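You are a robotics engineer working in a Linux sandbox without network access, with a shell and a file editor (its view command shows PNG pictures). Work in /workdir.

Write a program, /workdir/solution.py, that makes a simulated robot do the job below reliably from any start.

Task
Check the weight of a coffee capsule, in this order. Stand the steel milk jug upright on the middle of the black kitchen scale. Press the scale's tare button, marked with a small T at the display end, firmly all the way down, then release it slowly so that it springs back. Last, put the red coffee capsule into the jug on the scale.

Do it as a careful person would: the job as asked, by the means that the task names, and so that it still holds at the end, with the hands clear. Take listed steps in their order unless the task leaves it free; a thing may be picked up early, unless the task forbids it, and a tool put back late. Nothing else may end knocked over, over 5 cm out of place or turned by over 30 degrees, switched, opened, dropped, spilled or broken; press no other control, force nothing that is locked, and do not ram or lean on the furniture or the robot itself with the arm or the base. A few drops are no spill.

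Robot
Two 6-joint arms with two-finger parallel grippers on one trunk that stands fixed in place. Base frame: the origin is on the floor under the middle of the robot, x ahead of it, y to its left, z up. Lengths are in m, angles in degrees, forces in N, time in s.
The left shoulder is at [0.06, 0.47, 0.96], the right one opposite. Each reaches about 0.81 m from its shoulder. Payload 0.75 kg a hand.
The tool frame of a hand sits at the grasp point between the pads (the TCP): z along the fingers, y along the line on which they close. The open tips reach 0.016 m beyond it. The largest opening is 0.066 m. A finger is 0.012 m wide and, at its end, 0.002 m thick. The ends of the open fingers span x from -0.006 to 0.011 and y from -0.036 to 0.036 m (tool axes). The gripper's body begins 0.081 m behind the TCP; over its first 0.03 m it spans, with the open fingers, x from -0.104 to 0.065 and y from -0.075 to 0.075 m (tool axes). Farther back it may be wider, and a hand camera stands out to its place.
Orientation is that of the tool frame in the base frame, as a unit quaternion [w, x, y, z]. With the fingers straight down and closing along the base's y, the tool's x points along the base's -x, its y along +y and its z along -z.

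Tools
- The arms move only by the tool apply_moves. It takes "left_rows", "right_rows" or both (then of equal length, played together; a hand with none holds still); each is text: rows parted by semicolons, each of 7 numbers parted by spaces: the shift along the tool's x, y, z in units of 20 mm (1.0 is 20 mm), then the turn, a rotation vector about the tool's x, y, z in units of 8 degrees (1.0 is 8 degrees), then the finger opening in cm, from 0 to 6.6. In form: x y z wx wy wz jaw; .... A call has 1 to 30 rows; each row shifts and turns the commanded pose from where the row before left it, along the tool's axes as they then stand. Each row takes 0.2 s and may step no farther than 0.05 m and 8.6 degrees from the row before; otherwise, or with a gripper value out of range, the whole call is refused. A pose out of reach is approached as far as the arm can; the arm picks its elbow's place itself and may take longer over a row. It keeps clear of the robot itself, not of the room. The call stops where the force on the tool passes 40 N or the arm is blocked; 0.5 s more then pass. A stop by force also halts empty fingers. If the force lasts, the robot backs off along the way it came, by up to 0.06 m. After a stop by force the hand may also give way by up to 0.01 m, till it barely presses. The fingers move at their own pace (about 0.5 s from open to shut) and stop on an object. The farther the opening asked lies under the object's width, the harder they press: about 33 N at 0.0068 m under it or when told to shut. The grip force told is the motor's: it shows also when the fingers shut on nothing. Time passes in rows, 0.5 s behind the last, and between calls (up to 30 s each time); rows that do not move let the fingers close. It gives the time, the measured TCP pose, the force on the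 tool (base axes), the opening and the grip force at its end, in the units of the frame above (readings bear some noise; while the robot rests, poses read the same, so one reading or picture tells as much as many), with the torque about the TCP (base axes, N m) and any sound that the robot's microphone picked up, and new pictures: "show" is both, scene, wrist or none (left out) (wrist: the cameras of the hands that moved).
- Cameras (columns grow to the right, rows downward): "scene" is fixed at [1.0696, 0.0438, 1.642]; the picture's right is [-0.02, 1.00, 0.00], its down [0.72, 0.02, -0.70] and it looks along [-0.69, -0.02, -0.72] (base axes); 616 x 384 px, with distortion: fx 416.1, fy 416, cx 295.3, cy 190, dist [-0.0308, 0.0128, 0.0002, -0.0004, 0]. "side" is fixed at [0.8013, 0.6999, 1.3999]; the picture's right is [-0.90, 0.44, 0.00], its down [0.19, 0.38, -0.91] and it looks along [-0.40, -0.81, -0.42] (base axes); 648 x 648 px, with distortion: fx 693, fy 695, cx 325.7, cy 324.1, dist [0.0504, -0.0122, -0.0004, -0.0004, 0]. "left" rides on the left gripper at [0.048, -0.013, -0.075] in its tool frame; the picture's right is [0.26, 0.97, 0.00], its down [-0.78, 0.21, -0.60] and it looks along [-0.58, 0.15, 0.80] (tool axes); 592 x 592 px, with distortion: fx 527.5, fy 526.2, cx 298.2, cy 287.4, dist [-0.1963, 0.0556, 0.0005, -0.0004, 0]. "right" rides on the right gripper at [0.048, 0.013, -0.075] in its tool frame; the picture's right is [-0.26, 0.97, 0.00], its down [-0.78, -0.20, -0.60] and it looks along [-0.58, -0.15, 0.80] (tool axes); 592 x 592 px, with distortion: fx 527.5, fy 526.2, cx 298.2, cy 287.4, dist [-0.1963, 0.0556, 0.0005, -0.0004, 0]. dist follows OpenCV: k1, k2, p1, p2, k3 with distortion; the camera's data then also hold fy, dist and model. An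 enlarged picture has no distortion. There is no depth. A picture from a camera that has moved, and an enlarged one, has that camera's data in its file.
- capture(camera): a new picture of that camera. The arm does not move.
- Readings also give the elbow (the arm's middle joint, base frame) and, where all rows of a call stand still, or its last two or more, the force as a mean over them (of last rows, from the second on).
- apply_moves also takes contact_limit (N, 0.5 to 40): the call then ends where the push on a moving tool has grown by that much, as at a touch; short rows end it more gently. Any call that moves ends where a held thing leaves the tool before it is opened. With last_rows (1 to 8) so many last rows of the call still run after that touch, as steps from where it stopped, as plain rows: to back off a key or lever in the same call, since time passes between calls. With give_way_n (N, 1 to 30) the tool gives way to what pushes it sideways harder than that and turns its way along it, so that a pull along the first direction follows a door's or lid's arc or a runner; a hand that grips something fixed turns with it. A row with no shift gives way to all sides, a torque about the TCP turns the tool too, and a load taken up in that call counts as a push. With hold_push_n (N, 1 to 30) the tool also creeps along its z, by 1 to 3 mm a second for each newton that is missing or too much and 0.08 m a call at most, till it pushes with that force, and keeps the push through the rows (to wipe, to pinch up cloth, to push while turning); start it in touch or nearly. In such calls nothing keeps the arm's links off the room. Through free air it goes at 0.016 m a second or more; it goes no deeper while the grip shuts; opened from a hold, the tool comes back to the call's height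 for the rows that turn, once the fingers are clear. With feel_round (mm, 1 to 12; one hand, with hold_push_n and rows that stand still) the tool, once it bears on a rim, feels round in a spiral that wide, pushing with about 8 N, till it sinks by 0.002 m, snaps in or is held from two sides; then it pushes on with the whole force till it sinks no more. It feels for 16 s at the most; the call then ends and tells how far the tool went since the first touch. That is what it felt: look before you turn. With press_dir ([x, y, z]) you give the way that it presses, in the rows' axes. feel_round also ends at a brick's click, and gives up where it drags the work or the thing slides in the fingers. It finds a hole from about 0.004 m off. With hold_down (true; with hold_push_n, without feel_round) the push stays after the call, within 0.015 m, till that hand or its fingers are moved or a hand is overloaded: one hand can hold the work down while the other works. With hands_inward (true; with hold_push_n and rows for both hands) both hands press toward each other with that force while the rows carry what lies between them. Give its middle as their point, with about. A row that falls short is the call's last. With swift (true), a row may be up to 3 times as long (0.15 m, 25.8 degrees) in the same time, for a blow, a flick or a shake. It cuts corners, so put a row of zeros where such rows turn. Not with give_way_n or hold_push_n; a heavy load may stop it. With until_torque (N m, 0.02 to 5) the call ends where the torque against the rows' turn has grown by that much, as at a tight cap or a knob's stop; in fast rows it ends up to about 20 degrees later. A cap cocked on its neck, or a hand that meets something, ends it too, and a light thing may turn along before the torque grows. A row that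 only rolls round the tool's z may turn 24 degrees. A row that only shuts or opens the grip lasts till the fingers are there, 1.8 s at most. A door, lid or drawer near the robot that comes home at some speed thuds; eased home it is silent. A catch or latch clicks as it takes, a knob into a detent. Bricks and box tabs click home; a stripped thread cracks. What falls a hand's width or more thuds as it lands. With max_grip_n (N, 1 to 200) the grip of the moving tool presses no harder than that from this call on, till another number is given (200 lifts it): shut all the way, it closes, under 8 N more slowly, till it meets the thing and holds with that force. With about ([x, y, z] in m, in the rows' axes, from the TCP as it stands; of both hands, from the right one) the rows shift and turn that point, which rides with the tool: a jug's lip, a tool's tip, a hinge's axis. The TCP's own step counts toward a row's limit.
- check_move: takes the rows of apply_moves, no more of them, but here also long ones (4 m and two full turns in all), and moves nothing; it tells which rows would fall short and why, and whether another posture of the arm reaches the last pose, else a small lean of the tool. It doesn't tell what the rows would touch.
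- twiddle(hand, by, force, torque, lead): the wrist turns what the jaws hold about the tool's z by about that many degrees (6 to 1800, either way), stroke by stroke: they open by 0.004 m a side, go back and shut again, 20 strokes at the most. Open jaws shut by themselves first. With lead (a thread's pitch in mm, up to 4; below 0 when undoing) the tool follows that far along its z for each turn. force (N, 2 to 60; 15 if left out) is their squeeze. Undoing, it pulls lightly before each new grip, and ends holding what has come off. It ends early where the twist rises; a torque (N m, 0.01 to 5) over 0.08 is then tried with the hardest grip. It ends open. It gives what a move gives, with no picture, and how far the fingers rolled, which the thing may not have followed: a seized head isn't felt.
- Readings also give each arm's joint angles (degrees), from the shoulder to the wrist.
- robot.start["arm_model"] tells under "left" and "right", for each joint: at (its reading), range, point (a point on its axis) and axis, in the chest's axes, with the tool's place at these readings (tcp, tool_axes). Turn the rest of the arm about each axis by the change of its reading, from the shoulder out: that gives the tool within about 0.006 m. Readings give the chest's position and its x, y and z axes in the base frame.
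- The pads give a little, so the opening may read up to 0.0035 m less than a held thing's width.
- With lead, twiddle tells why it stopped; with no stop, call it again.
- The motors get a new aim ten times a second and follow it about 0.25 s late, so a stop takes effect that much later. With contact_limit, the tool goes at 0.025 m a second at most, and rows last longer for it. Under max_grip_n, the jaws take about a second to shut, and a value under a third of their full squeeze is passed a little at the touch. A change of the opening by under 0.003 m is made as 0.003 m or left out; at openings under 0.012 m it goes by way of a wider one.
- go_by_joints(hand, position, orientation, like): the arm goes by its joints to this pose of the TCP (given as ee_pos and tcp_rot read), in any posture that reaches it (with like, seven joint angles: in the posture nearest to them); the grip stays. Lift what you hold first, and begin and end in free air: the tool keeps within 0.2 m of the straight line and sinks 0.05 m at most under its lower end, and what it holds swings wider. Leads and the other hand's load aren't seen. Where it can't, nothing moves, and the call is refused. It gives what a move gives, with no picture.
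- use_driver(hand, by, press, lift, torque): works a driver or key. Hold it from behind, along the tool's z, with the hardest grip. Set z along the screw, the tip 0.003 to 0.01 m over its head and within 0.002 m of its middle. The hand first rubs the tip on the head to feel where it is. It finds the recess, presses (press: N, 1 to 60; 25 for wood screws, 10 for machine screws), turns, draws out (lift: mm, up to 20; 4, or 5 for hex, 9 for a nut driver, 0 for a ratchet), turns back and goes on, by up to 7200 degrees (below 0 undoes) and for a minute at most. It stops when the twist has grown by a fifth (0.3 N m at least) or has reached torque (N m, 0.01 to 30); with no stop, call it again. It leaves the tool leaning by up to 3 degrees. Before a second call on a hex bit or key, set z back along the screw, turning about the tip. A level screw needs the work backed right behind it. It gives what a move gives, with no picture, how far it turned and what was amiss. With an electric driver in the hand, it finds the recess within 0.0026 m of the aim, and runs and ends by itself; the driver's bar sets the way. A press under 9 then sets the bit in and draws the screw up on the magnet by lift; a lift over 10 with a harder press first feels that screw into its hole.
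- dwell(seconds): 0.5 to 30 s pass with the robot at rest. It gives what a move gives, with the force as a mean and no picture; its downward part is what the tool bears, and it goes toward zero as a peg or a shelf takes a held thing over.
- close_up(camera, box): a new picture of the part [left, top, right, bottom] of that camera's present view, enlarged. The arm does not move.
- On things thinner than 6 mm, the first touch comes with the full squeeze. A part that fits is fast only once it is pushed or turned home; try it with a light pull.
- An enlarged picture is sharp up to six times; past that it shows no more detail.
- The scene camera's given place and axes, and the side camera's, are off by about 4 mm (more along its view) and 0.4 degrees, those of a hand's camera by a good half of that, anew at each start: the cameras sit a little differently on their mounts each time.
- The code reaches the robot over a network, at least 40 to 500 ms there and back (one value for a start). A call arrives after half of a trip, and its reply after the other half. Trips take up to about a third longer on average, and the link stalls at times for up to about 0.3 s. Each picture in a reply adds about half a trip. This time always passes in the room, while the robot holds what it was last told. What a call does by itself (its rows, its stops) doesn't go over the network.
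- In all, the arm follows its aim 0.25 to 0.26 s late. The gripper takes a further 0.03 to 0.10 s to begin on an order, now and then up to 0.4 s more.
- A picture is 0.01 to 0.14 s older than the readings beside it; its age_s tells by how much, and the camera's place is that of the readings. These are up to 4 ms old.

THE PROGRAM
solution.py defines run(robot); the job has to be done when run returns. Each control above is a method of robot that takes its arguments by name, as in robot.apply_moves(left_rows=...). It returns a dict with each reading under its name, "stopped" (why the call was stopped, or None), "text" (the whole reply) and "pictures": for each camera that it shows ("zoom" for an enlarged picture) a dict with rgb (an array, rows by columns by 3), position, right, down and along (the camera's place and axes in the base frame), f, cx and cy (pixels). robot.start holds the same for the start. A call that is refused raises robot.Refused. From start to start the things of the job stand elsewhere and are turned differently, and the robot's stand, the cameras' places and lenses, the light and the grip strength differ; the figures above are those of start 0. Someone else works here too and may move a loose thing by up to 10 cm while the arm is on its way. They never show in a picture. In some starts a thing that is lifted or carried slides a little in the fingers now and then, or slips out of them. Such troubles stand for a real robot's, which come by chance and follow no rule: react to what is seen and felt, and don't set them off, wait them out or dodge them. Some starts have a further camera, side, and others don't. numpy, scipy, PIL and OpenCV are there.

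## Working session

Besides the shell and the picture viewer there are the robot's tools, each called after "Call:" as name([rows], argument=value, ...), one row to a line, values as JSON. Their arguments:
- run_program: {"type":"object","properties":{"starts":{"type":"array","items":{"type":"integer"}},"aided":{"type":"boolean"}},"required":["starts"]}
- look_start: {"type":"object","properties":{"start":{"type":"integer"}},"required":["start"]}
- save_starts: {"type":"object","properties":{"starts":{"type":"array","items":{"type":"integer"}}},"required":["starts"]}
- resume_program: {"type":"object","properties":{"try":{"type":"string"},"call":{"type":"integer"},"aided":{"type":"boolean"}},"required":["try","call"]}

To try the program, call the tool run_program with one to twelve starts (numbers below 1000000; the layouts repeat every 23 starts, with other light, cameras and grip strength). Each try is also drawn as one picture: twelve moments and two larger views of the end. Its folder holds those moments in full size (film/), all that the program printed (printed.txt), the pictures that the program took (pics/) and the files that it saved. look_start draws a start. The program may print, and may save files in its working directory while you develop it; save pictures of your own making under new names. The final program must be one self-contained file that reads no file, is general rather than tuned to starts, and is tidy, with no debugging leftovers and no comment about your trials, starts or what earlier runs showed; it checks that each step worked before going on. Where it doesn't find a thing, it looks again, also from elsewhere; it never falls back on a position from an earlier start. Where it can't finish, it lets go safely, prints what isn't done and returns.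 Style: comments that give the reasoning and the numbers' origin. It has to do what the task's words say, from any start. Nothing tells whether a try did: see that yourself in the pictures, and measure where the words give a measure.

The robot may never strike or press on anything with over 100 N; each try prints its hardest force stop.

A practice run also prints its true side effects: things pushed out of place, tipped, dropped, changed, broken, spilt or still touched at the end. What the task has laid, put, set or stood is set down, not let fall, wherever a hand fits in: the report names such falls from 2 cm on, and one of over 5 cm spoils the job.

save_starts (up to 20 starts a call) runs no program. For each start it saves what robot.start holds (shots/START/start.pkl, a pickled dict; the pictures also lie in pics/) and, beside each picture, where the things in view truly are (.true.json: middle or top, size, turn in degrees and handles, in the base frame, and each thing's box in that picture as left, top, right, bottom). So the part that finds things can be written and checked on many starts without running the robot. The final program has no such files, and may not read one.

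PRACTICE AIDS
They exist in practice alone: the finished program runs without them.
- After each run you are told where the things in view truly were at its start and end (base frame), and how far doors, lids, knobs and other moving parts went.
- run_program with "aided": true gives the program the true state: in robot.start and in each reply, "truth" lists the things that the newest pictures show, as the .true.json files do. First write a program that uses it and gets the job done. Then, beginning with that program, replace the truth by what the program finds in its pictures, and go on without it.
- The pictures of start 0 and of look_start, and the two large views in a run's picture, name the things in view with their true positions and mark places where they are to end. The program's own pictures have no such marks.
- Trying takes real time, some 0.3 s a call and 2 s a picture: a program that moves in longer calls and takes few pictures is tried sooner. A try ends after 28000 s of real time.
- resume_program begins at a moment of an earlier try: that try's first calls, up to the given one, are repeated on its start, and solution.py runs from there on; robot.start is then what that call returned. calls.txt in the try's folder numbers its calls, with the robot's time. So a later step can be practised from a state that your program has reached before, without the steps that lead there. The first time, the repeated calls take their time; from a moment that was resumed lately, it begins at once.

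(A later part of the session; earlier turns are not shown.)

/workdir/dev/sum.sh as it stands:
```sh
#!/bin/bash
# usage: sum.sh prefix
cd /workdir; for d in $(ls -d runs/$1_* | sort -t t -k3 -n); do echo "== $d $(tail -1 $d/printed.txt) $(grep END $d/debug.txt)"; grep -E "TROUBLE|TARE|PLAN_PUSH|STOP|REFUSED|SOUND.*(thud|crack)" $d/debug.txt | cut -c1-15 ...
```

Call:
run_program(starts=[57,67,68,69,70,71,72,77,79,80,83,90], aided=true)

```text
start 57: the program ran to its end; ended at 204 s after 126 calls; force stops 0; side effects: none; picture: runs/023_start57/film.png
truly, at the start (base frame, m): milk pitcher middle [0.299, -0.134, 0.945], turned 124.0 degrees; kitchen scale pan top [0.523, 0.08, 0.918], turned -90.0 degrees; kitchen scale tare button middle [0.419, 0.025, 0.919], slid to -0.0 (shut 0.0, open 0.002); coffee capsule middle [0.519, -0.098, 0.913], turned 15.0 degrees; saucer middle [0.515, -0.22, 0.91], turned -90.0 degrees; kitchen scale middle [0.505, 0.08, 0.909], turned -90.0 degrees
truly, at the end (base frame, m): milk pitcher middle [0.515, 0.089, 0.963], turned 120.0 degrees; kitchen scale pan top [0.523, 0.08, 0.918], turned -90.0 degrees; kitchen scale tare button middle [0.419, 0.025, 0.919], slid to -0.0 (shut 0.0, open 0.002); coffee capsule middle [0.536, 0.072, 0.936], turned 138.0 degrees; saucer middle [0.515, -0.22, 0.91], turned -90.0 degrees; teaspoon middle [0.62, -0.38, 0.907], turned -6.0 degrees
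truly, parts that move: kitchen scale tare button slides from 0 (shut) to 2 (open) mm: -0 at the start, -0 to 2 on the way, -0 at the end
Done.

start 67: the program ran to its end; ended at 196 s after 103 calls; force stops 0; side effects: none; picture: runs/023_start67/film.png
truly, at the start (base frame, m): milk pitcher middle [0.432, -0.093, 0.945], turned -68.0 degrees; kitchen scale pan top [0.628, 0.093, 0.918], turned -90.0 degrees; kitchen scale tare button middle [0.524, 0.038, 0.919], slid to -0.0 (shut 0.0, open 0.002); coffee capsule middle [0.626, -0.074, 0.913], turned -148.0 degrees; kitchen scale middle [0.61, 0.093, 0.909], turned -90.0 degrees
truly, at the end (base frame, m): milk pitcher middle [0.635, 0.085, 0.963], turned -60.0 degrees; kitchen scale pan top [0.628, 0.093, 0.918], turned -90.0 degrees; kitchen scale tare button middle [0.524, 0.038, 0.919], slid to -0.0 (shut 0.0, open 0.002); coffee capsule middle [0.628, 0.1, 0.935], turned -172.0 degrees; teaspoon middle [0.62, -0.48, 0.907], turned -6.0 degrees
truly, parts that move: kitchen scale tare button slides from 0 (shut) to 2 (open) mm: -0 at the start, -0 to 2 on the way, -0 at the end
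Done.

start 68: the program ran to its end; ended at 215 s after 115 calls; force stops 0; side effects: none; picture: runs/023_start68/film.png
truly, at the start (base frame, m): milk pitcher middle [0.35, -0.113, 0.945], turned 97.0 degrees; kitchen scale pan top [0.506, 0.08, 0.918], turned -90.0 degrees; kitchen scale tare button middle [0.402, 0.025, 0.919], slid to -0.0 (shut 0.0, open 0.002); coffee capsule middle [0.507, -0.102, 0.913], turned -67.0 degrees; saucer middle [0.498, -0.22, 0.91], turned -90.0 degrees; kitchen scale middle [0.488, 0.08, 0.909], turned -90.0 degrees
truly, at the end (base frame, m): milk pitcher middle [0.505, 0.097, 0.963], turned 106.0 degrees; kitchen scale tare button middle [0.402, 0.025, 0.919], slid to -0.0 (shut 0.0, open 0.002); coffee capsule middle [0.52, 0.076, 0.935], turned 178.0 degrees; saucer middle [0.498, -0.22, 0.91], turned -90.0 degrees; teaspoon middle [0.62, -0.38, 0.907], turned -6.0 degrees
truly, parts that move: kitchen scale tare button slides from 0 (shut) to 2 (open) mm: -0 at the start, -0 to 2 on the way, -0 at the end
Trouble: the left arm stopped in row 8 (left hand): the held thing left the tool; the commanded pose is now the measured one.
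Done.

start 69: the program ran to its end; ended at 126 s after 83 calls; force stops 1, the hardest at 40 N; side effects: none; picture: runs/023_start69/film.png
truly, at the start (base frame, m): milk pitcher middle [0.426, -0.132, 0.945], turned -67.0 degrees; kitchen scale pan top [0.673, 0.18, 0.918], turned -90.0 degrees; kitchen scale tare button middle [0.569, 0.125, 0.919], slid to -0.0 (shut 0.0, open 0.002); coffee capsule middle [0.556, -0.076, 0.913], turned 92.0 degrees
truly, at the end (base frame, m): milk pitcher middle [0.686, 0.175, 0.963], turned -31.0 degrees; kitchen scale pan top [0.673, 0.18, 0.918], turned -90.0 degrees; kitchen scale tare button middle [0.569, 0.125, 0.919], slid to -0.0 (shut 0.0, open 0.002); coffee capsule middle [0.666, 0.195, 0.936], turned 37.0 degrees
truly, parts that move: kitchen scale tare button slides from 0 (shut) to 2 (open) mm: -0 at the start, -0 to 2 on the way, -0 at the end
Done.

start 70: the program ran to its end; ended at 128 s after 78 calls; force stops 0; side effects: none; picture: runs/023_start70/film.png
truly, at the start (base frame, m): milk pitcher middle [0.313, -0.128, 0.945], turned -135.0 degrees; kitchen scale pan top [0.628, 0.078, 0.918], turned -90.0 degrees; kitchen scale tare button middle [0.524, 0.023, 0.919], slid to -0.0 (shut 0.0, open 0.002); coffee capsule middle [0.541, -0.082, 0.913], turned -24.0 degrees; saucer middle [0.62, -0.222, 0.91], turned -90.0 degrees
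truly, at the end (base frame, m): milk pitcher middle [0.631, 0.062, 0.963], turned -74.0 degrees; kitchen scale pan top [0.628, 0.078, 0.918], turned -90.0 degrees; kitchen scale tare button middle [0.524, 0.023, 0.919], slid to -0.0 (shut 0.0, open 0.002); coffee capsule middle [0.615, 0.085, 0.935], turned -29.0 degrees; teaspoon middle [0.62, -0.48, 0.907], turned -6.0 degrees
truly, parts that move: kitchen scale tare button slides from 0 (shut) to 2 (open) mm: -0 at the start, -0 to 2 on the way, -0 at the end
Done.

start 71: the program ran to its end; ended at 226 s after 125 calls; force stops 0; side effects: none; picture: runs/023_start71/film.png
truly, at the start (base frame, m): milk pitcher middle [0.452, -0.164, 0.945], turned -52.0 degrees; kitchen scale pan top [0.616, 0.03, 0.918], turned -90.0 degrees; kitchen scale tare button middle [0.512, -0.025, 0.919], slid to -0.0 (shut 0.0, open 0.002); coffee capsule middle [0.666, -0.11, 0.913], turned -135.0 degrees
truly, at the end (base frame, m): milk pitcher middle [0.632, 0.003, 0.963], turned -61.0 degrees; kitchen scale pan top [0.616, 0.03, 0.918], turned -90.0 degrees; kitchen scale tare button middle [0.512, -0.025, 0.919], slid to -0.0 (shut 0.0, open 0.002); coffee capsule middle [0.631, 0.008, 0.935], turned -71.0 degrees
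truly, parts that move: kitchen scale tare button slides from 0 (shut) to 2 (open) mm: -0 at the start, -0 to 2 on the way, -0 at the end
Trouble: the jug has been moved.
Done.

start 72: the program ran to its end; ended at 166 s after 99 calls; force stops 0; side effects: none; picture: runs/023_start72/film.png
truly, at the start (base frame, m): milk pitcher middle [0.365, -0.148, 0.945], turned -30.0 degrees; kitchen scale pan top [0.551, 0.08, 0.918], turned -90.0 degrees; kitchen scale tare button middle [0.447, 0.025, 0.919], slid to -0.0 (shut 0.0, open 0.002); coffee capsule middle [0.541, -0.098, 0.913], turned -130.0 degrees; saucer middle [0.543, -0.22, 0.91], turned -90.0 degrees
truly, at the end (base frame, m): milk pitcher middle [0.573, 0.072, 0.963], turned -25.0 degrees; kitchen scale pan top [0.551, 0.08, 0.918], turned -90.0 degrees; kitchen scale tare button middle [0.447, 0.025, 0.919], slid to -0.0 (shut 0.0, open 0.002); coffee capsule middle [0.572, 0.081, 0.935], turned -82.0 degrees; saucer middle [0.543, -0.22, 0.91], turned -90.0 degrees; teaspoon middle [0.62, -0.38, 0.907], turned -6.0 degrees
truly, parts that move: kitchen scale tare button slides from 0 (shut) to 2 (open) mm: -0 at the start, -0 to 2 on the way, -0 at the end
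Done.

start 77: the program ran to its end; ended at 194 s after 126 calls; force stops 0; side effects: none; picture: runs/023_start77/film.png
truly, at the start (base frame, m): milk pitcher middle [0.427, -0.088, 0.945], turned 69.0 degrees; kitchen scale pan top [0.685, 0.18, 0.918], turned -90.0 degrees; kitchen scale tare button middle [0.581, 0.125, 0.919], slid to -0.0 (shut 0.0, open 0.002); coffee capsule middle [0.656, 0.035, 0.913], turned -68.0 degrees
truly, at the end (base frame, m): milk pitcher middle [0.686, 0.187, 0.963], turned 113.0 degrees; kitchen scale pan top [0.685, 0.18, 0.918], turned -90.0 degrees; kitchen scale tare button middle [0.581, 0.125, 0.919], slid to -0.0 (shut 0.0, open 0.002); coffee capsule middle [0.691, 0.173, 0.936], turned -173.0 degrees
truly, parts that move: kitchen scale tare button slides from 0 (shut) to 2 (open) mm: -0 at the start, -0 to 2 on the way, -0 at the end
Trouble: the jug has been moved.
Trouble: the left arm stopped in row 8 (left hand): the held thing left the tool; the commanded pose is now the measured one.
Done.

start 79: the program ran to its end; ended at 135 s after 76 calls; force stops 0; side effects: none; picture: runs/023_start79/film.png
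truly, at the start (base frame, m): milk pitcher middle [0.361, 0.011, 0.945], turned 167.0 degrees; kitchen scale pan top [0.562, 0.18, 0.918], turned -90.0 degrees; kitchen scale tare button middle [0.458, 0.125, 0.919], slid to -0.0 (shut 0.0, open 0.002); coffee capsule middle [0.58, 0.056, 0.913], turned -58.0 degrees; kitchen scale middle [0.544, 0.18, 0.909], turned -90.0 degrees
truly, at the end (base frame, m): milk pitcher middle [0.552, 0.189, 0.963], turned 135.0 degrees; kitchen scale pan top [0.562, 0.18, 0.918], turned -90.0 degrees; kitchen scale tare button middle [0.458, 0.125, 0.919], slid to -0.0 (shut 0.0, open 0.002); coffee capsule middle [0.56, 0.169, 0.936], turned -168.0 degrees
truly, parts that move: kitchen scale tare button slides from 0 (shut) to 2 (open) mm: -0 at the start, -0 to 2 on the way, -0 at the end
Done.

start 80: the program ran to its end; ended at 211 s after 140 calls; force stops 0; side effects: none; picture: runs/023_start80/film.png
truly, at the start (base frame, m): milk pitcher middle [0.299, -0.134, 0.945], turned 124.0 degrees; kitchen scale pan top [0.523, 0.08, 0.918], turned -90.0 degrees; kitchen scale tare button middle [0.419, 0.025, 0.919], slid to -0.0 (shut 0.0, open 0.002); coffee capsule middle [0.519, -0.098, 0.913], turned 15.0 degrees; kitchen scale middle [0.505, 0.08, 0.909], turned -90.0 degrees; saucer middle [0.515, -0.22, 0.91], turned -90.0 degrees
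truly, at the end (base frame, m): milk pitcher middle [0.511, 0.091, 0.963], turned 132.0 degrees; kitchen scale pan top [0.523, 0.08, 0.918], turned -90.0 degrees; kitchen scale tare button middle [0.419, 0.025, 0.919], slid to -0.0 (shut 0.0, open 0.002); coffee capsule middle [0.523, 0.076, 0.936], turned 142.0 degrees; saucer middle [0.515, -0.22, 0.91], turned -90.0 degrees; teaspoon middle [0.62, -0.38, 0.907], turned -6.0 degrees
truly, parts that move: kitchen scale tare button slides from 0 (shut) to 2 (open) mm: -0 at the start, -0 to 2 on the way, -0 at the end
Trouble: the left arm stopped in row 7 (left hand): the held thing left the tool; the commanded pose is now the measured one.
Done.

start 83: the program ran to its end; ended at 182 s after 99 calls; force stops 0; side effects: none; picture: runs/023_start83/film.png
truly, at the start (base frame, m): milk pitcher middle [0.428, -0.113, 0.945], turned -17.0 degrees; kitchen scale pan top [0.628, 0.084, 0.918], turned -90.0 degrees; kitchen scale tare button middle [0.524, 0.029, 0.919], slid to -0.0 (shut 0.0, open 0.002); coffee capsule middle [0.627, -0.051, 0.913], turned -116.0 degrees; kitchen scale middle [0.61, 0.084, 0.909], turned -90.0 degrees
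truly, at the end (base frame, m): milk pitcher middle [0.648, 0.088, 0.963], turned 2.0 degrees; kitchen scale pan top [0.628, 0.084, 0.918], turned -90.0 degrees; kitchen scale tare button middle [0.524, 0.029, 0.919], slid to -0.0 (shut 0.0, open 0.002); coffee capsule middle [0.635, 0.093, 0.935], turned -119.0 degrees; teaspoon middle [0.62, -0.48, 0.907], turned -6.0 degrees
truly, parts that move: kitchen scale tare button slides from 0 (shut) to 2 (open) mm: -0 at the start, -0 to 2 on the way, -0 at the end
Done.

start 90: the program ran to its end; ended at 154 s after 97 calls; force stops 0; side effects: none; picture: runs/023_start90/film.png
truly, at the start (base frame, m): milk pitcher middle [0.432, -0.093, 0.945], turned -68.0 degrees; kitchen scale pan top [0.628, 0.093, 0.918], turned -90.0 degrees; kitchen scale tare button middle [0.524, 0.038, 0.919], slid to -0.0 (shut 0.0, open 0.002); coffee capsule middle [0.626, -0.074, 0.913], turned -148.0 degrees; kitchen scale middle [0.61, 0.093, 0.909], turned -90.0 degrees
truly, at the end (base frame, m): milk pitcher middle [0.636, 0.084, 0.963], turned -59.0 degrees; kitchen scale pan top [0.628, 0.093, 0.918], turned -90.0 degrees; kitchen scale tare button middle [0.524, 0.038, 0.919], slid to -0.0 (shut 0.0, open 0.002); coffee capsule middle [0.633, 0.093, 0.936], turned -12.0 degrees; teaspoon middle [0.62, -0.48, 0.907], turned -6.0 degrees
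truly, parts that move: kitchen scale tare button slides from 0 (shut) to 2 (open) mm: -0 at the start, -0 to 2 on the way, -0 at the end
Done.
```

```bash
cd /workdir && ls && ls runs | tail -15 && dev/sum.sh 023 2>&1 | head -80
```

```text
debug.txt
dev
pics
runs
shots
solution.py
src
start0
022_start65
022_start66
022_start67
023_start57
023_start67
023_start68
023_start69
023_start70
023_start71
023_start72
023_start77
023_start79
023_start80
023_start83
023_start90
== runs/023_start57 Done. END clock 203.7 calls 127
TARE off [ 0.5 -3.4] true [ 0.8 -6.2]
== runs/023_start67 Done. END clock 194.8 calls 104
TARE off [-2.3  4.9] true [-1.8  7.2]
== runs/023_start68 Done. END clock 213.3 calls 116
TARE off [ 4.  -1.6] true [3.8 0.2]
  STOP 76 stopped in row 8 (left hand): the held thing left the tool; the commanded pose is now the measured one
TROUBLE the left arm stopped in row 8 (left hand): the held thing left the tool; the commanded pose is now the measured one
== runs/023_start69 Done. END clock 125.4 calls 84
TARE off [-2.1  2.5] true [-2.  4.]
  STOP 62 stopped in row 7 (left hand): the force on the tool passed its limit at 40 N (the readings are from after the stop); the commanded pose is n
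== runs/023_start70 Done. END clock 127.6 calls 79
TARE off [-0.5 -0.4] true [-1.8  0.8]
== runs/023_start71 Done. END clock 225.1 calls 126
TROUBLE the jug has been moved
TARE off [  5.9 -10. ] true [  7.5 -11.7]
== runs/023_start72 Done. END clock 165.5 calls 100
TARE off [ 5.3 -0.1] true [ 6.1 -0.6]
== runs/023_start77 Done. END clock 194.1 calls 127
TROUBLE the jug has been moved
  STOP 51 stopped in row 8 (left hand): the held thing left the tool; the commanded pose is now the measured one
TROUBLE the left arm stopped in row 8 (left hand): the held thing left the tool; the commanded pose is now the measured one
TARE off [ 5.9 -8.5] true [ 7.8 -9.1]
== runs/023_start79 Done. END clock 133.7 calls 77
TARE off [ 2.  -3.1] true [ 2.4 -3.4]
== runs/023_start80 Done. END clock 210.8 calls 141
  STOP 20 stopped in row 7 (left hand): the held thing left the tool; the commanded pose is now the measured one
TROUBLE the left arm stopped in row 7 (left hand): the held thing left the tool; the commanded pose is now the measured one
PLAN_PUSH #50 False off [16.3 -3.4] alpha 140
TARE off [-0.1 -1. ] true [-0.3 -2. ]
== runs/023_start83 Done. END clock 181.5 calls 100
TARE off [1.2 2.3] true [2.5 3.4]
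== runs/023_start90 Done. END clock 153.8 calls 98
TARE off [-1.   3.2] true [-1.  6.]
```

```bash
cd /workdir && cat dev/build.sh && wc -l src/* && cat src/10_geometry.py src/20_arm.py
```

```text
#!/bin/bash
# usage: build.sh [appendix files...]
cd /workdir; cat src/[0-9]*.py > dev/sol.py; cat dev/sol.py "$@" > solution.py
  136 src/10_geometry.py
  112 src/20_arm.py
  307 src/30_vision.py
  215 src/40_belief.py
  186 src/50_station.py
  185 src/55_looker.py
  192 src/60_planner.py
  250 src/70_job.py
 1583 total
import copy

import cv2
import numpy as np
from scipy.spatial.transform import Rotation

DEG = np.pi / 180
X, Y, Z = 0, 1, 2


class Trouble(Exception):
    """A step that cannot be done; its text tells why."""


# ---------------------------------------------------------------- poses
# Poses are 4x4 matrices, in metres and radians. Most helpers also take stacks of them.

def shift(x=0.0, y=0.0, z=0.0):
    pose = np.tile(np.eye(4), np.broadcast(x, y, z).shape + (1, 1))
    pose[..., X, 3], pose[..., Y, 3], pose[..., Z, 3] = x, y, z
    return pose


def turn(axis, angle):
    pose = np.tile(np.eye(4), np.shape(angle) + (1, 1))
    i, j = (axis + 1) % 3, (axis + 2) % 3
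    pose[..., i, i] = pose[..., j, j] = np.cos(angle)
    pose[..., j, i], pose[..., i, j] = np.sin(angle), -np.sin(angle)
    return pose


def pose_of(position, rotation):
    pose = shift(*position)
    pose[:3, :3] = rotation.as_matrix()
    return pose


def from_step(step):
    """The pose for a shift and a rotation vector."""
    return pose_of(step[:3], Rotation.from_rotvec(step[3:]))


def step_between(a, b):
    """The shift and rotation vector, in a's axes, that lead from pose a to pose b."""
    pose = np.linalg.inv(a) @ b
    return np.r_[pose[:3, 3], Rotation.from_matrix(pose[:3, :3]).as_rotvec()]


def place(pose, points):
    """Points given in the frame of a pose, in the frame that the pose is given in."""
    return points @ np.swapaxes(pose[..., :3, :3], -1, -2) + pose[..., None, :3, 3]


def norm(vectors):
    return np.linalg.norm(vectors, axis=-1)


def wrap(angle):
    return (angle + np.pi) % (2 * np.pi) - np.pi


def bearing(vector):
    return np.arctan2(vector[..., Y], vector[..., X])


def combinations(*degrees):
    """Every combination of these lists of angles, as one flat array in radians for each."""
    return [angles.ravel() * DEG for angles in np.meshgrid(*degrees)]


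# ---------------------------------------------------------------- the arms' build
# Lengths and ranges follow robot.start["arm_model"]. Joints here are: waist, rise of the
# upper arm, bend of the elbow, forearm roll, wrist pitch and wrist roll.

SHOULDER = {"left": np.array([0.06, 0.47, 0.96]), "right": np.array([0.06, -0.47, 0.96])}
WAIST, RISE, BEND = 0, 1, 2
UPPER_ARM, FOREARM, HAND_LENGTH = 0.3058, 0.300, 0.200
# The ranges are cut by about 4 degrees to leave room for corrections. Elbow and wrist pitch
# stay farther from straight, where the arm would lose a direction of motion.
LOWEST = np.array([-150, 12, 15, -150, 10, -171]) * DEG
HIGHEST = np.array([150, 150, 150, 150, 122, 171]) * DEG
FLANGE_TO_TOOL = shift(HAND_LENGTH) @ turn(Y, 90 * DEG)


def forward(side, joints):
    """The tool's pose at these joint angles."""
    waist, rise, bend, roll, pitch, spin = np.moveaxis(joints, -1, 0)
    return (shift(*SHOULDER[side]) @ turn(Z, waist) @ turn(Y, -rise) @ shift(UPPER_ARM)
            @ turn(Y, bend) @ shift(FOREARM) @ turn(X, roll) @ turn(Y, pitch) @ turn(X, spin)
            @ FLANGE_TO_TOOL)


def inverse(side, tool):
    """The elbow-up joint angles for a tool pose. Out of reach, the bend comes out below 0."""
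    flange = tool @ np.linalg.inv(FLANGE_TO_TOOL)
    wrist = flange[..., :3, 3] - SHOULDER[side]
    cosine = (norm(wrist) ** 2 - UPPER_ARM ** 2 - FOREARM ** 2) / (2 * UPPER_ARM * FOREARM)
    bend = np.arccos(np.clip(cosine, -1, 1)) - np.maximum(cosine - 1, 0)
    rise = np.arcsin(wrist[..., Z] / norm(wrist)) + np.arctan2(
        FOREARM * np.sin(bend), UPPER_ARM + FOREARM * np.cos(bend))
    waist = bearing(wrist)
    rest = turn(Y, rise - bend) @ turn(Z, -waist) @ flange
    return np.stack([waist, rise, bend, np.arctan2(rest[..., Y, X], -rest[..., Z, X]),
                     np.arccos(np.clip(rest[..., X, X], -1, 1)),
                     np.arctan2(rest[..., X, Y], rest[..., X, Z])], axis=-1)


def leeway(joints):
    """How far the tightest joint is from the end of its range; below 0 if beyond it."""
    return np.minimum(joints - LOWEST, HIGHEST - joints).min(axis=-1)


# A fingertip as its own camera shows it, in tool axes: it ends at z = 15.2 mm and spans
# x = -1.2 to 8.1 mm. Toward the palm the finger widens by these slopes, to -x and +x,
# and its inner and outer faces draw away from the other finger.
TIP_Z, TIP_BACK, TIP_FRONT, TIP_THICKNESS = 0.0152, -0.0012, 0.0081, 0.0025
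SLOPE_BACK, SLOPE_FRONT, SLOPE_INNER, SLOPE_OUTER = 0.357, 0.21, 0.096, 0.418
TIPS = shift((TIP_BACK + TIP_FRONT) / 2, 0, TIP_Z)
WIDE_OPEN = 0.066


def finger_corners(opening, side, back):
    """The four corners of a finger's cross-section, `back` metres behind its tip."""
    back = np.asarray(back, float)
    xs = TIP_BACK - SLOPE_BACK * back, TIP_FRONT + SLOPE_FRONT * back
    ys = 0.0003 + SLOPE_INNER * back, TIP_THICKNESS + SLOPE_OUTER * back
    return np.array([np.stack([x, side * (opening / 2 + y), TIP_Z - back], axis=-1)
                     for x in xs for y in ys])


def hand_at(point, heading, lean, roll=0.0):
    """The tool pose with the middle of the fingertips at a point. The fingers point down,
    and forward along `heading` by `lean`; without roll the hand's camera is underneath."""
    point = np.asarray(point, float)
    return (shift(point[..., X], point[..., Y], point[..., Z]) @ turn(Z, heading)
            @ turn(Y, np.pi - np.asarray(lean)) @ turn(Z, roll) @ np.linalg.inv(TIPS))


# ---------------------------------------------------------------- moving an arm

# A moving joint trails its aim by its friction, and shoulder and elbow also sag. These are
# the measured means; each arm learns what differs from them as it moves.
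FRICTION = np.array([0.22, 1.1, 0.62, 0.35, 0.35, 0.35]) * DEG


def sag(joints):
    upper, fore = np.cos(joints[RISE]), np.cos(joints[RISE] - joints[BEND])
    return np.array([0, 0.25 - 1.11 * upper - 1.17 * fore, 0.5, 0, 0, 0]) * DEG


# In N m a radian, from the friction above and what it reads as. Elbow and wrist count double,
# since their friction bears a part of any load.
STIFFNESS = np.array([200, 200, 400, 100, 100, 100])


def pushing_down(side, joints, force):
    """The aims at which fingertips that are held up at these joint angles push down with
    `force`. Each joint leads by the torque on it, so that the tips do not skid."""
    raised = (forward(side, joints + 1e-6 * np.eye(6)) - forward(side, joints)) @ TIPS
    return joints - force * raised[:, Z, 3] / 1e-6 / STIFFNESS


class Arm:
    """Drives one arm through joint angles, so that its readings come to rest at them."""

    def __init__(self, robot, side):
        self.robot, self.side = robot, side
        self.heard = ""                     # the sounds of its moves, since last cleared
        self.read(robot.start)
        self.jaw = WIDE_OPEN
        self.aim = self.tool                # the commanded pose, which rows go on from
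        self.lead_range = np.array([-FRICTION, FRICTION])
        start = View(side, robot.start["pictures"][side])
        self.mount = np.linalg.inv(self.tool) @ start.pose

    def read(self, reply):
        w, x, y, z = reply[f"{self.side}_tcp_rot"]
        self.tool = pose_of(reply[f"{self.side}_ee_pos"], Rotation.from_quat([x, y, z, w]))
        self.joints = inverse(self.side, self.tool)
        self.posture = [float(angle) for angle in reply[f"{self.side}_joint angles"]]
        self.opening = reply[f"{self.side}_opening"]
        self.heard += str(reply.get("heard") or "")

    def go_by_joints(self, tool):
        """Moves in free air and leaves the commanded pose known for certain."""
        x, y, z, w = Rotation.from_matrix(tool[:3, :3]).as_quat().tolist()
        try:
            reply = self.robot.go_by_joints(hand=self.side, position=tool[:3, 3].tolist(),
                                            orientation=[w, x, y, z], like=self.posture)
        except self.robot.Refused:
            return
        self.read(reply)
        self.aim = self.tool if reply["stopped"] else tool

    def play(self, aims, pace, **options):
        """Commands these joint angles in turn, at `pace` metres a row at most.
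        Gives the reason if the arm was stopped."""
        rows, poses = [], [self.aim]
        last = inverse(self.side, self.aim)
        for aim in aims:
            # Steps stay a little under the 8.6 degrees that a row may turn.
            ends = forward(self.side, np.linspace(last, aim, 9))
            steps = np.array([step_between(a, b) for a, b in zip(ends, ends[1:])])
            count = len(steps) * max(norm(steps[:, :3]).max() / pace,
                                     norm(steps[:, 3:]).max() / (7 * DEG))
            poses.extend(forward(self.side, np.linspace(last, aim, int(count) + 2)[1:]))
            last = aim
        for a, b in zip(poses, poses[1:]):
            row = step_between(a, b) / np.repeat([0.02, 8 * DEG], 3)
            rows.append(" ".join(f"{value:.5f}" for value in [*row, self.jaw * 100]))
        for first in range(0, len(rows), 30):
            batch = rows[first:first + 30]
            reply = self.robot.apply_moves(**{f"{self.side}_rows": ";".join(batch)}, **options)
            self.read(reply)
            self.aim = poses[first + len(batch)]
            if reply["stopped"]:
                # A stop leaves the commanded pose unsure by a centimetre. A small move by the
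                # joints, 2 degrees up, sets it anew and clears whatever was touched.
                self.aim = self.tool
                self.go_by_joints(forward(self.side, self.joints + 2 * DEG * np.eye(6)[RISE]))
                return reply["stopped"]
        return None

    def follow(self, path, pace=0.03, learn=True):
        """Moves through a list of joint angles. Gives the reason if the arm was stopped."""
        at, aims = self.joints, []
        lead = inverse(self.side, self.aim) - at + sag(at)
        for joints in path:
            # A joint that turns back must have its aim swung through the friction first.
            # The factor 20 has that done within the first 0.1 degrees.
            swung = np.clip(lead + 20 * (joints - at), *self.lead_range)
            if np.any(abs(swung - lead) > FRICTION) and abs(joints - at).max() > 3 * DEG:
                aims.append(at - sag(at) + swung)
            at, lead = joints, swung
            aims.append(at - sag(at) + lead)
        stopped = self.play(aims, pace)
        if learn and not stopped:
            # Half of the miss is taken as lasting, since it also holds noise; part of that
            # is taken to hold for the other direction as well, as a load's sag does.
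            miss = np.clip(at - self.joints, -DEG, DEG)
            sliding = np.isclose(lead, self.lead_range)
            self.lead_range += miss * (0.5 * sliding + 0.2 * sliding[::-1])
            self.lead_range[1] = np.maximum(self.lead_range[1], self.lead_range[0] + FRICTION / 2)
        return stopped

    def set_jaw(self, opening, force=200):
        self.jaw = opening
        self.play([inverse(self.side, self.aim)], 0.03, max_grip_n=force)
```

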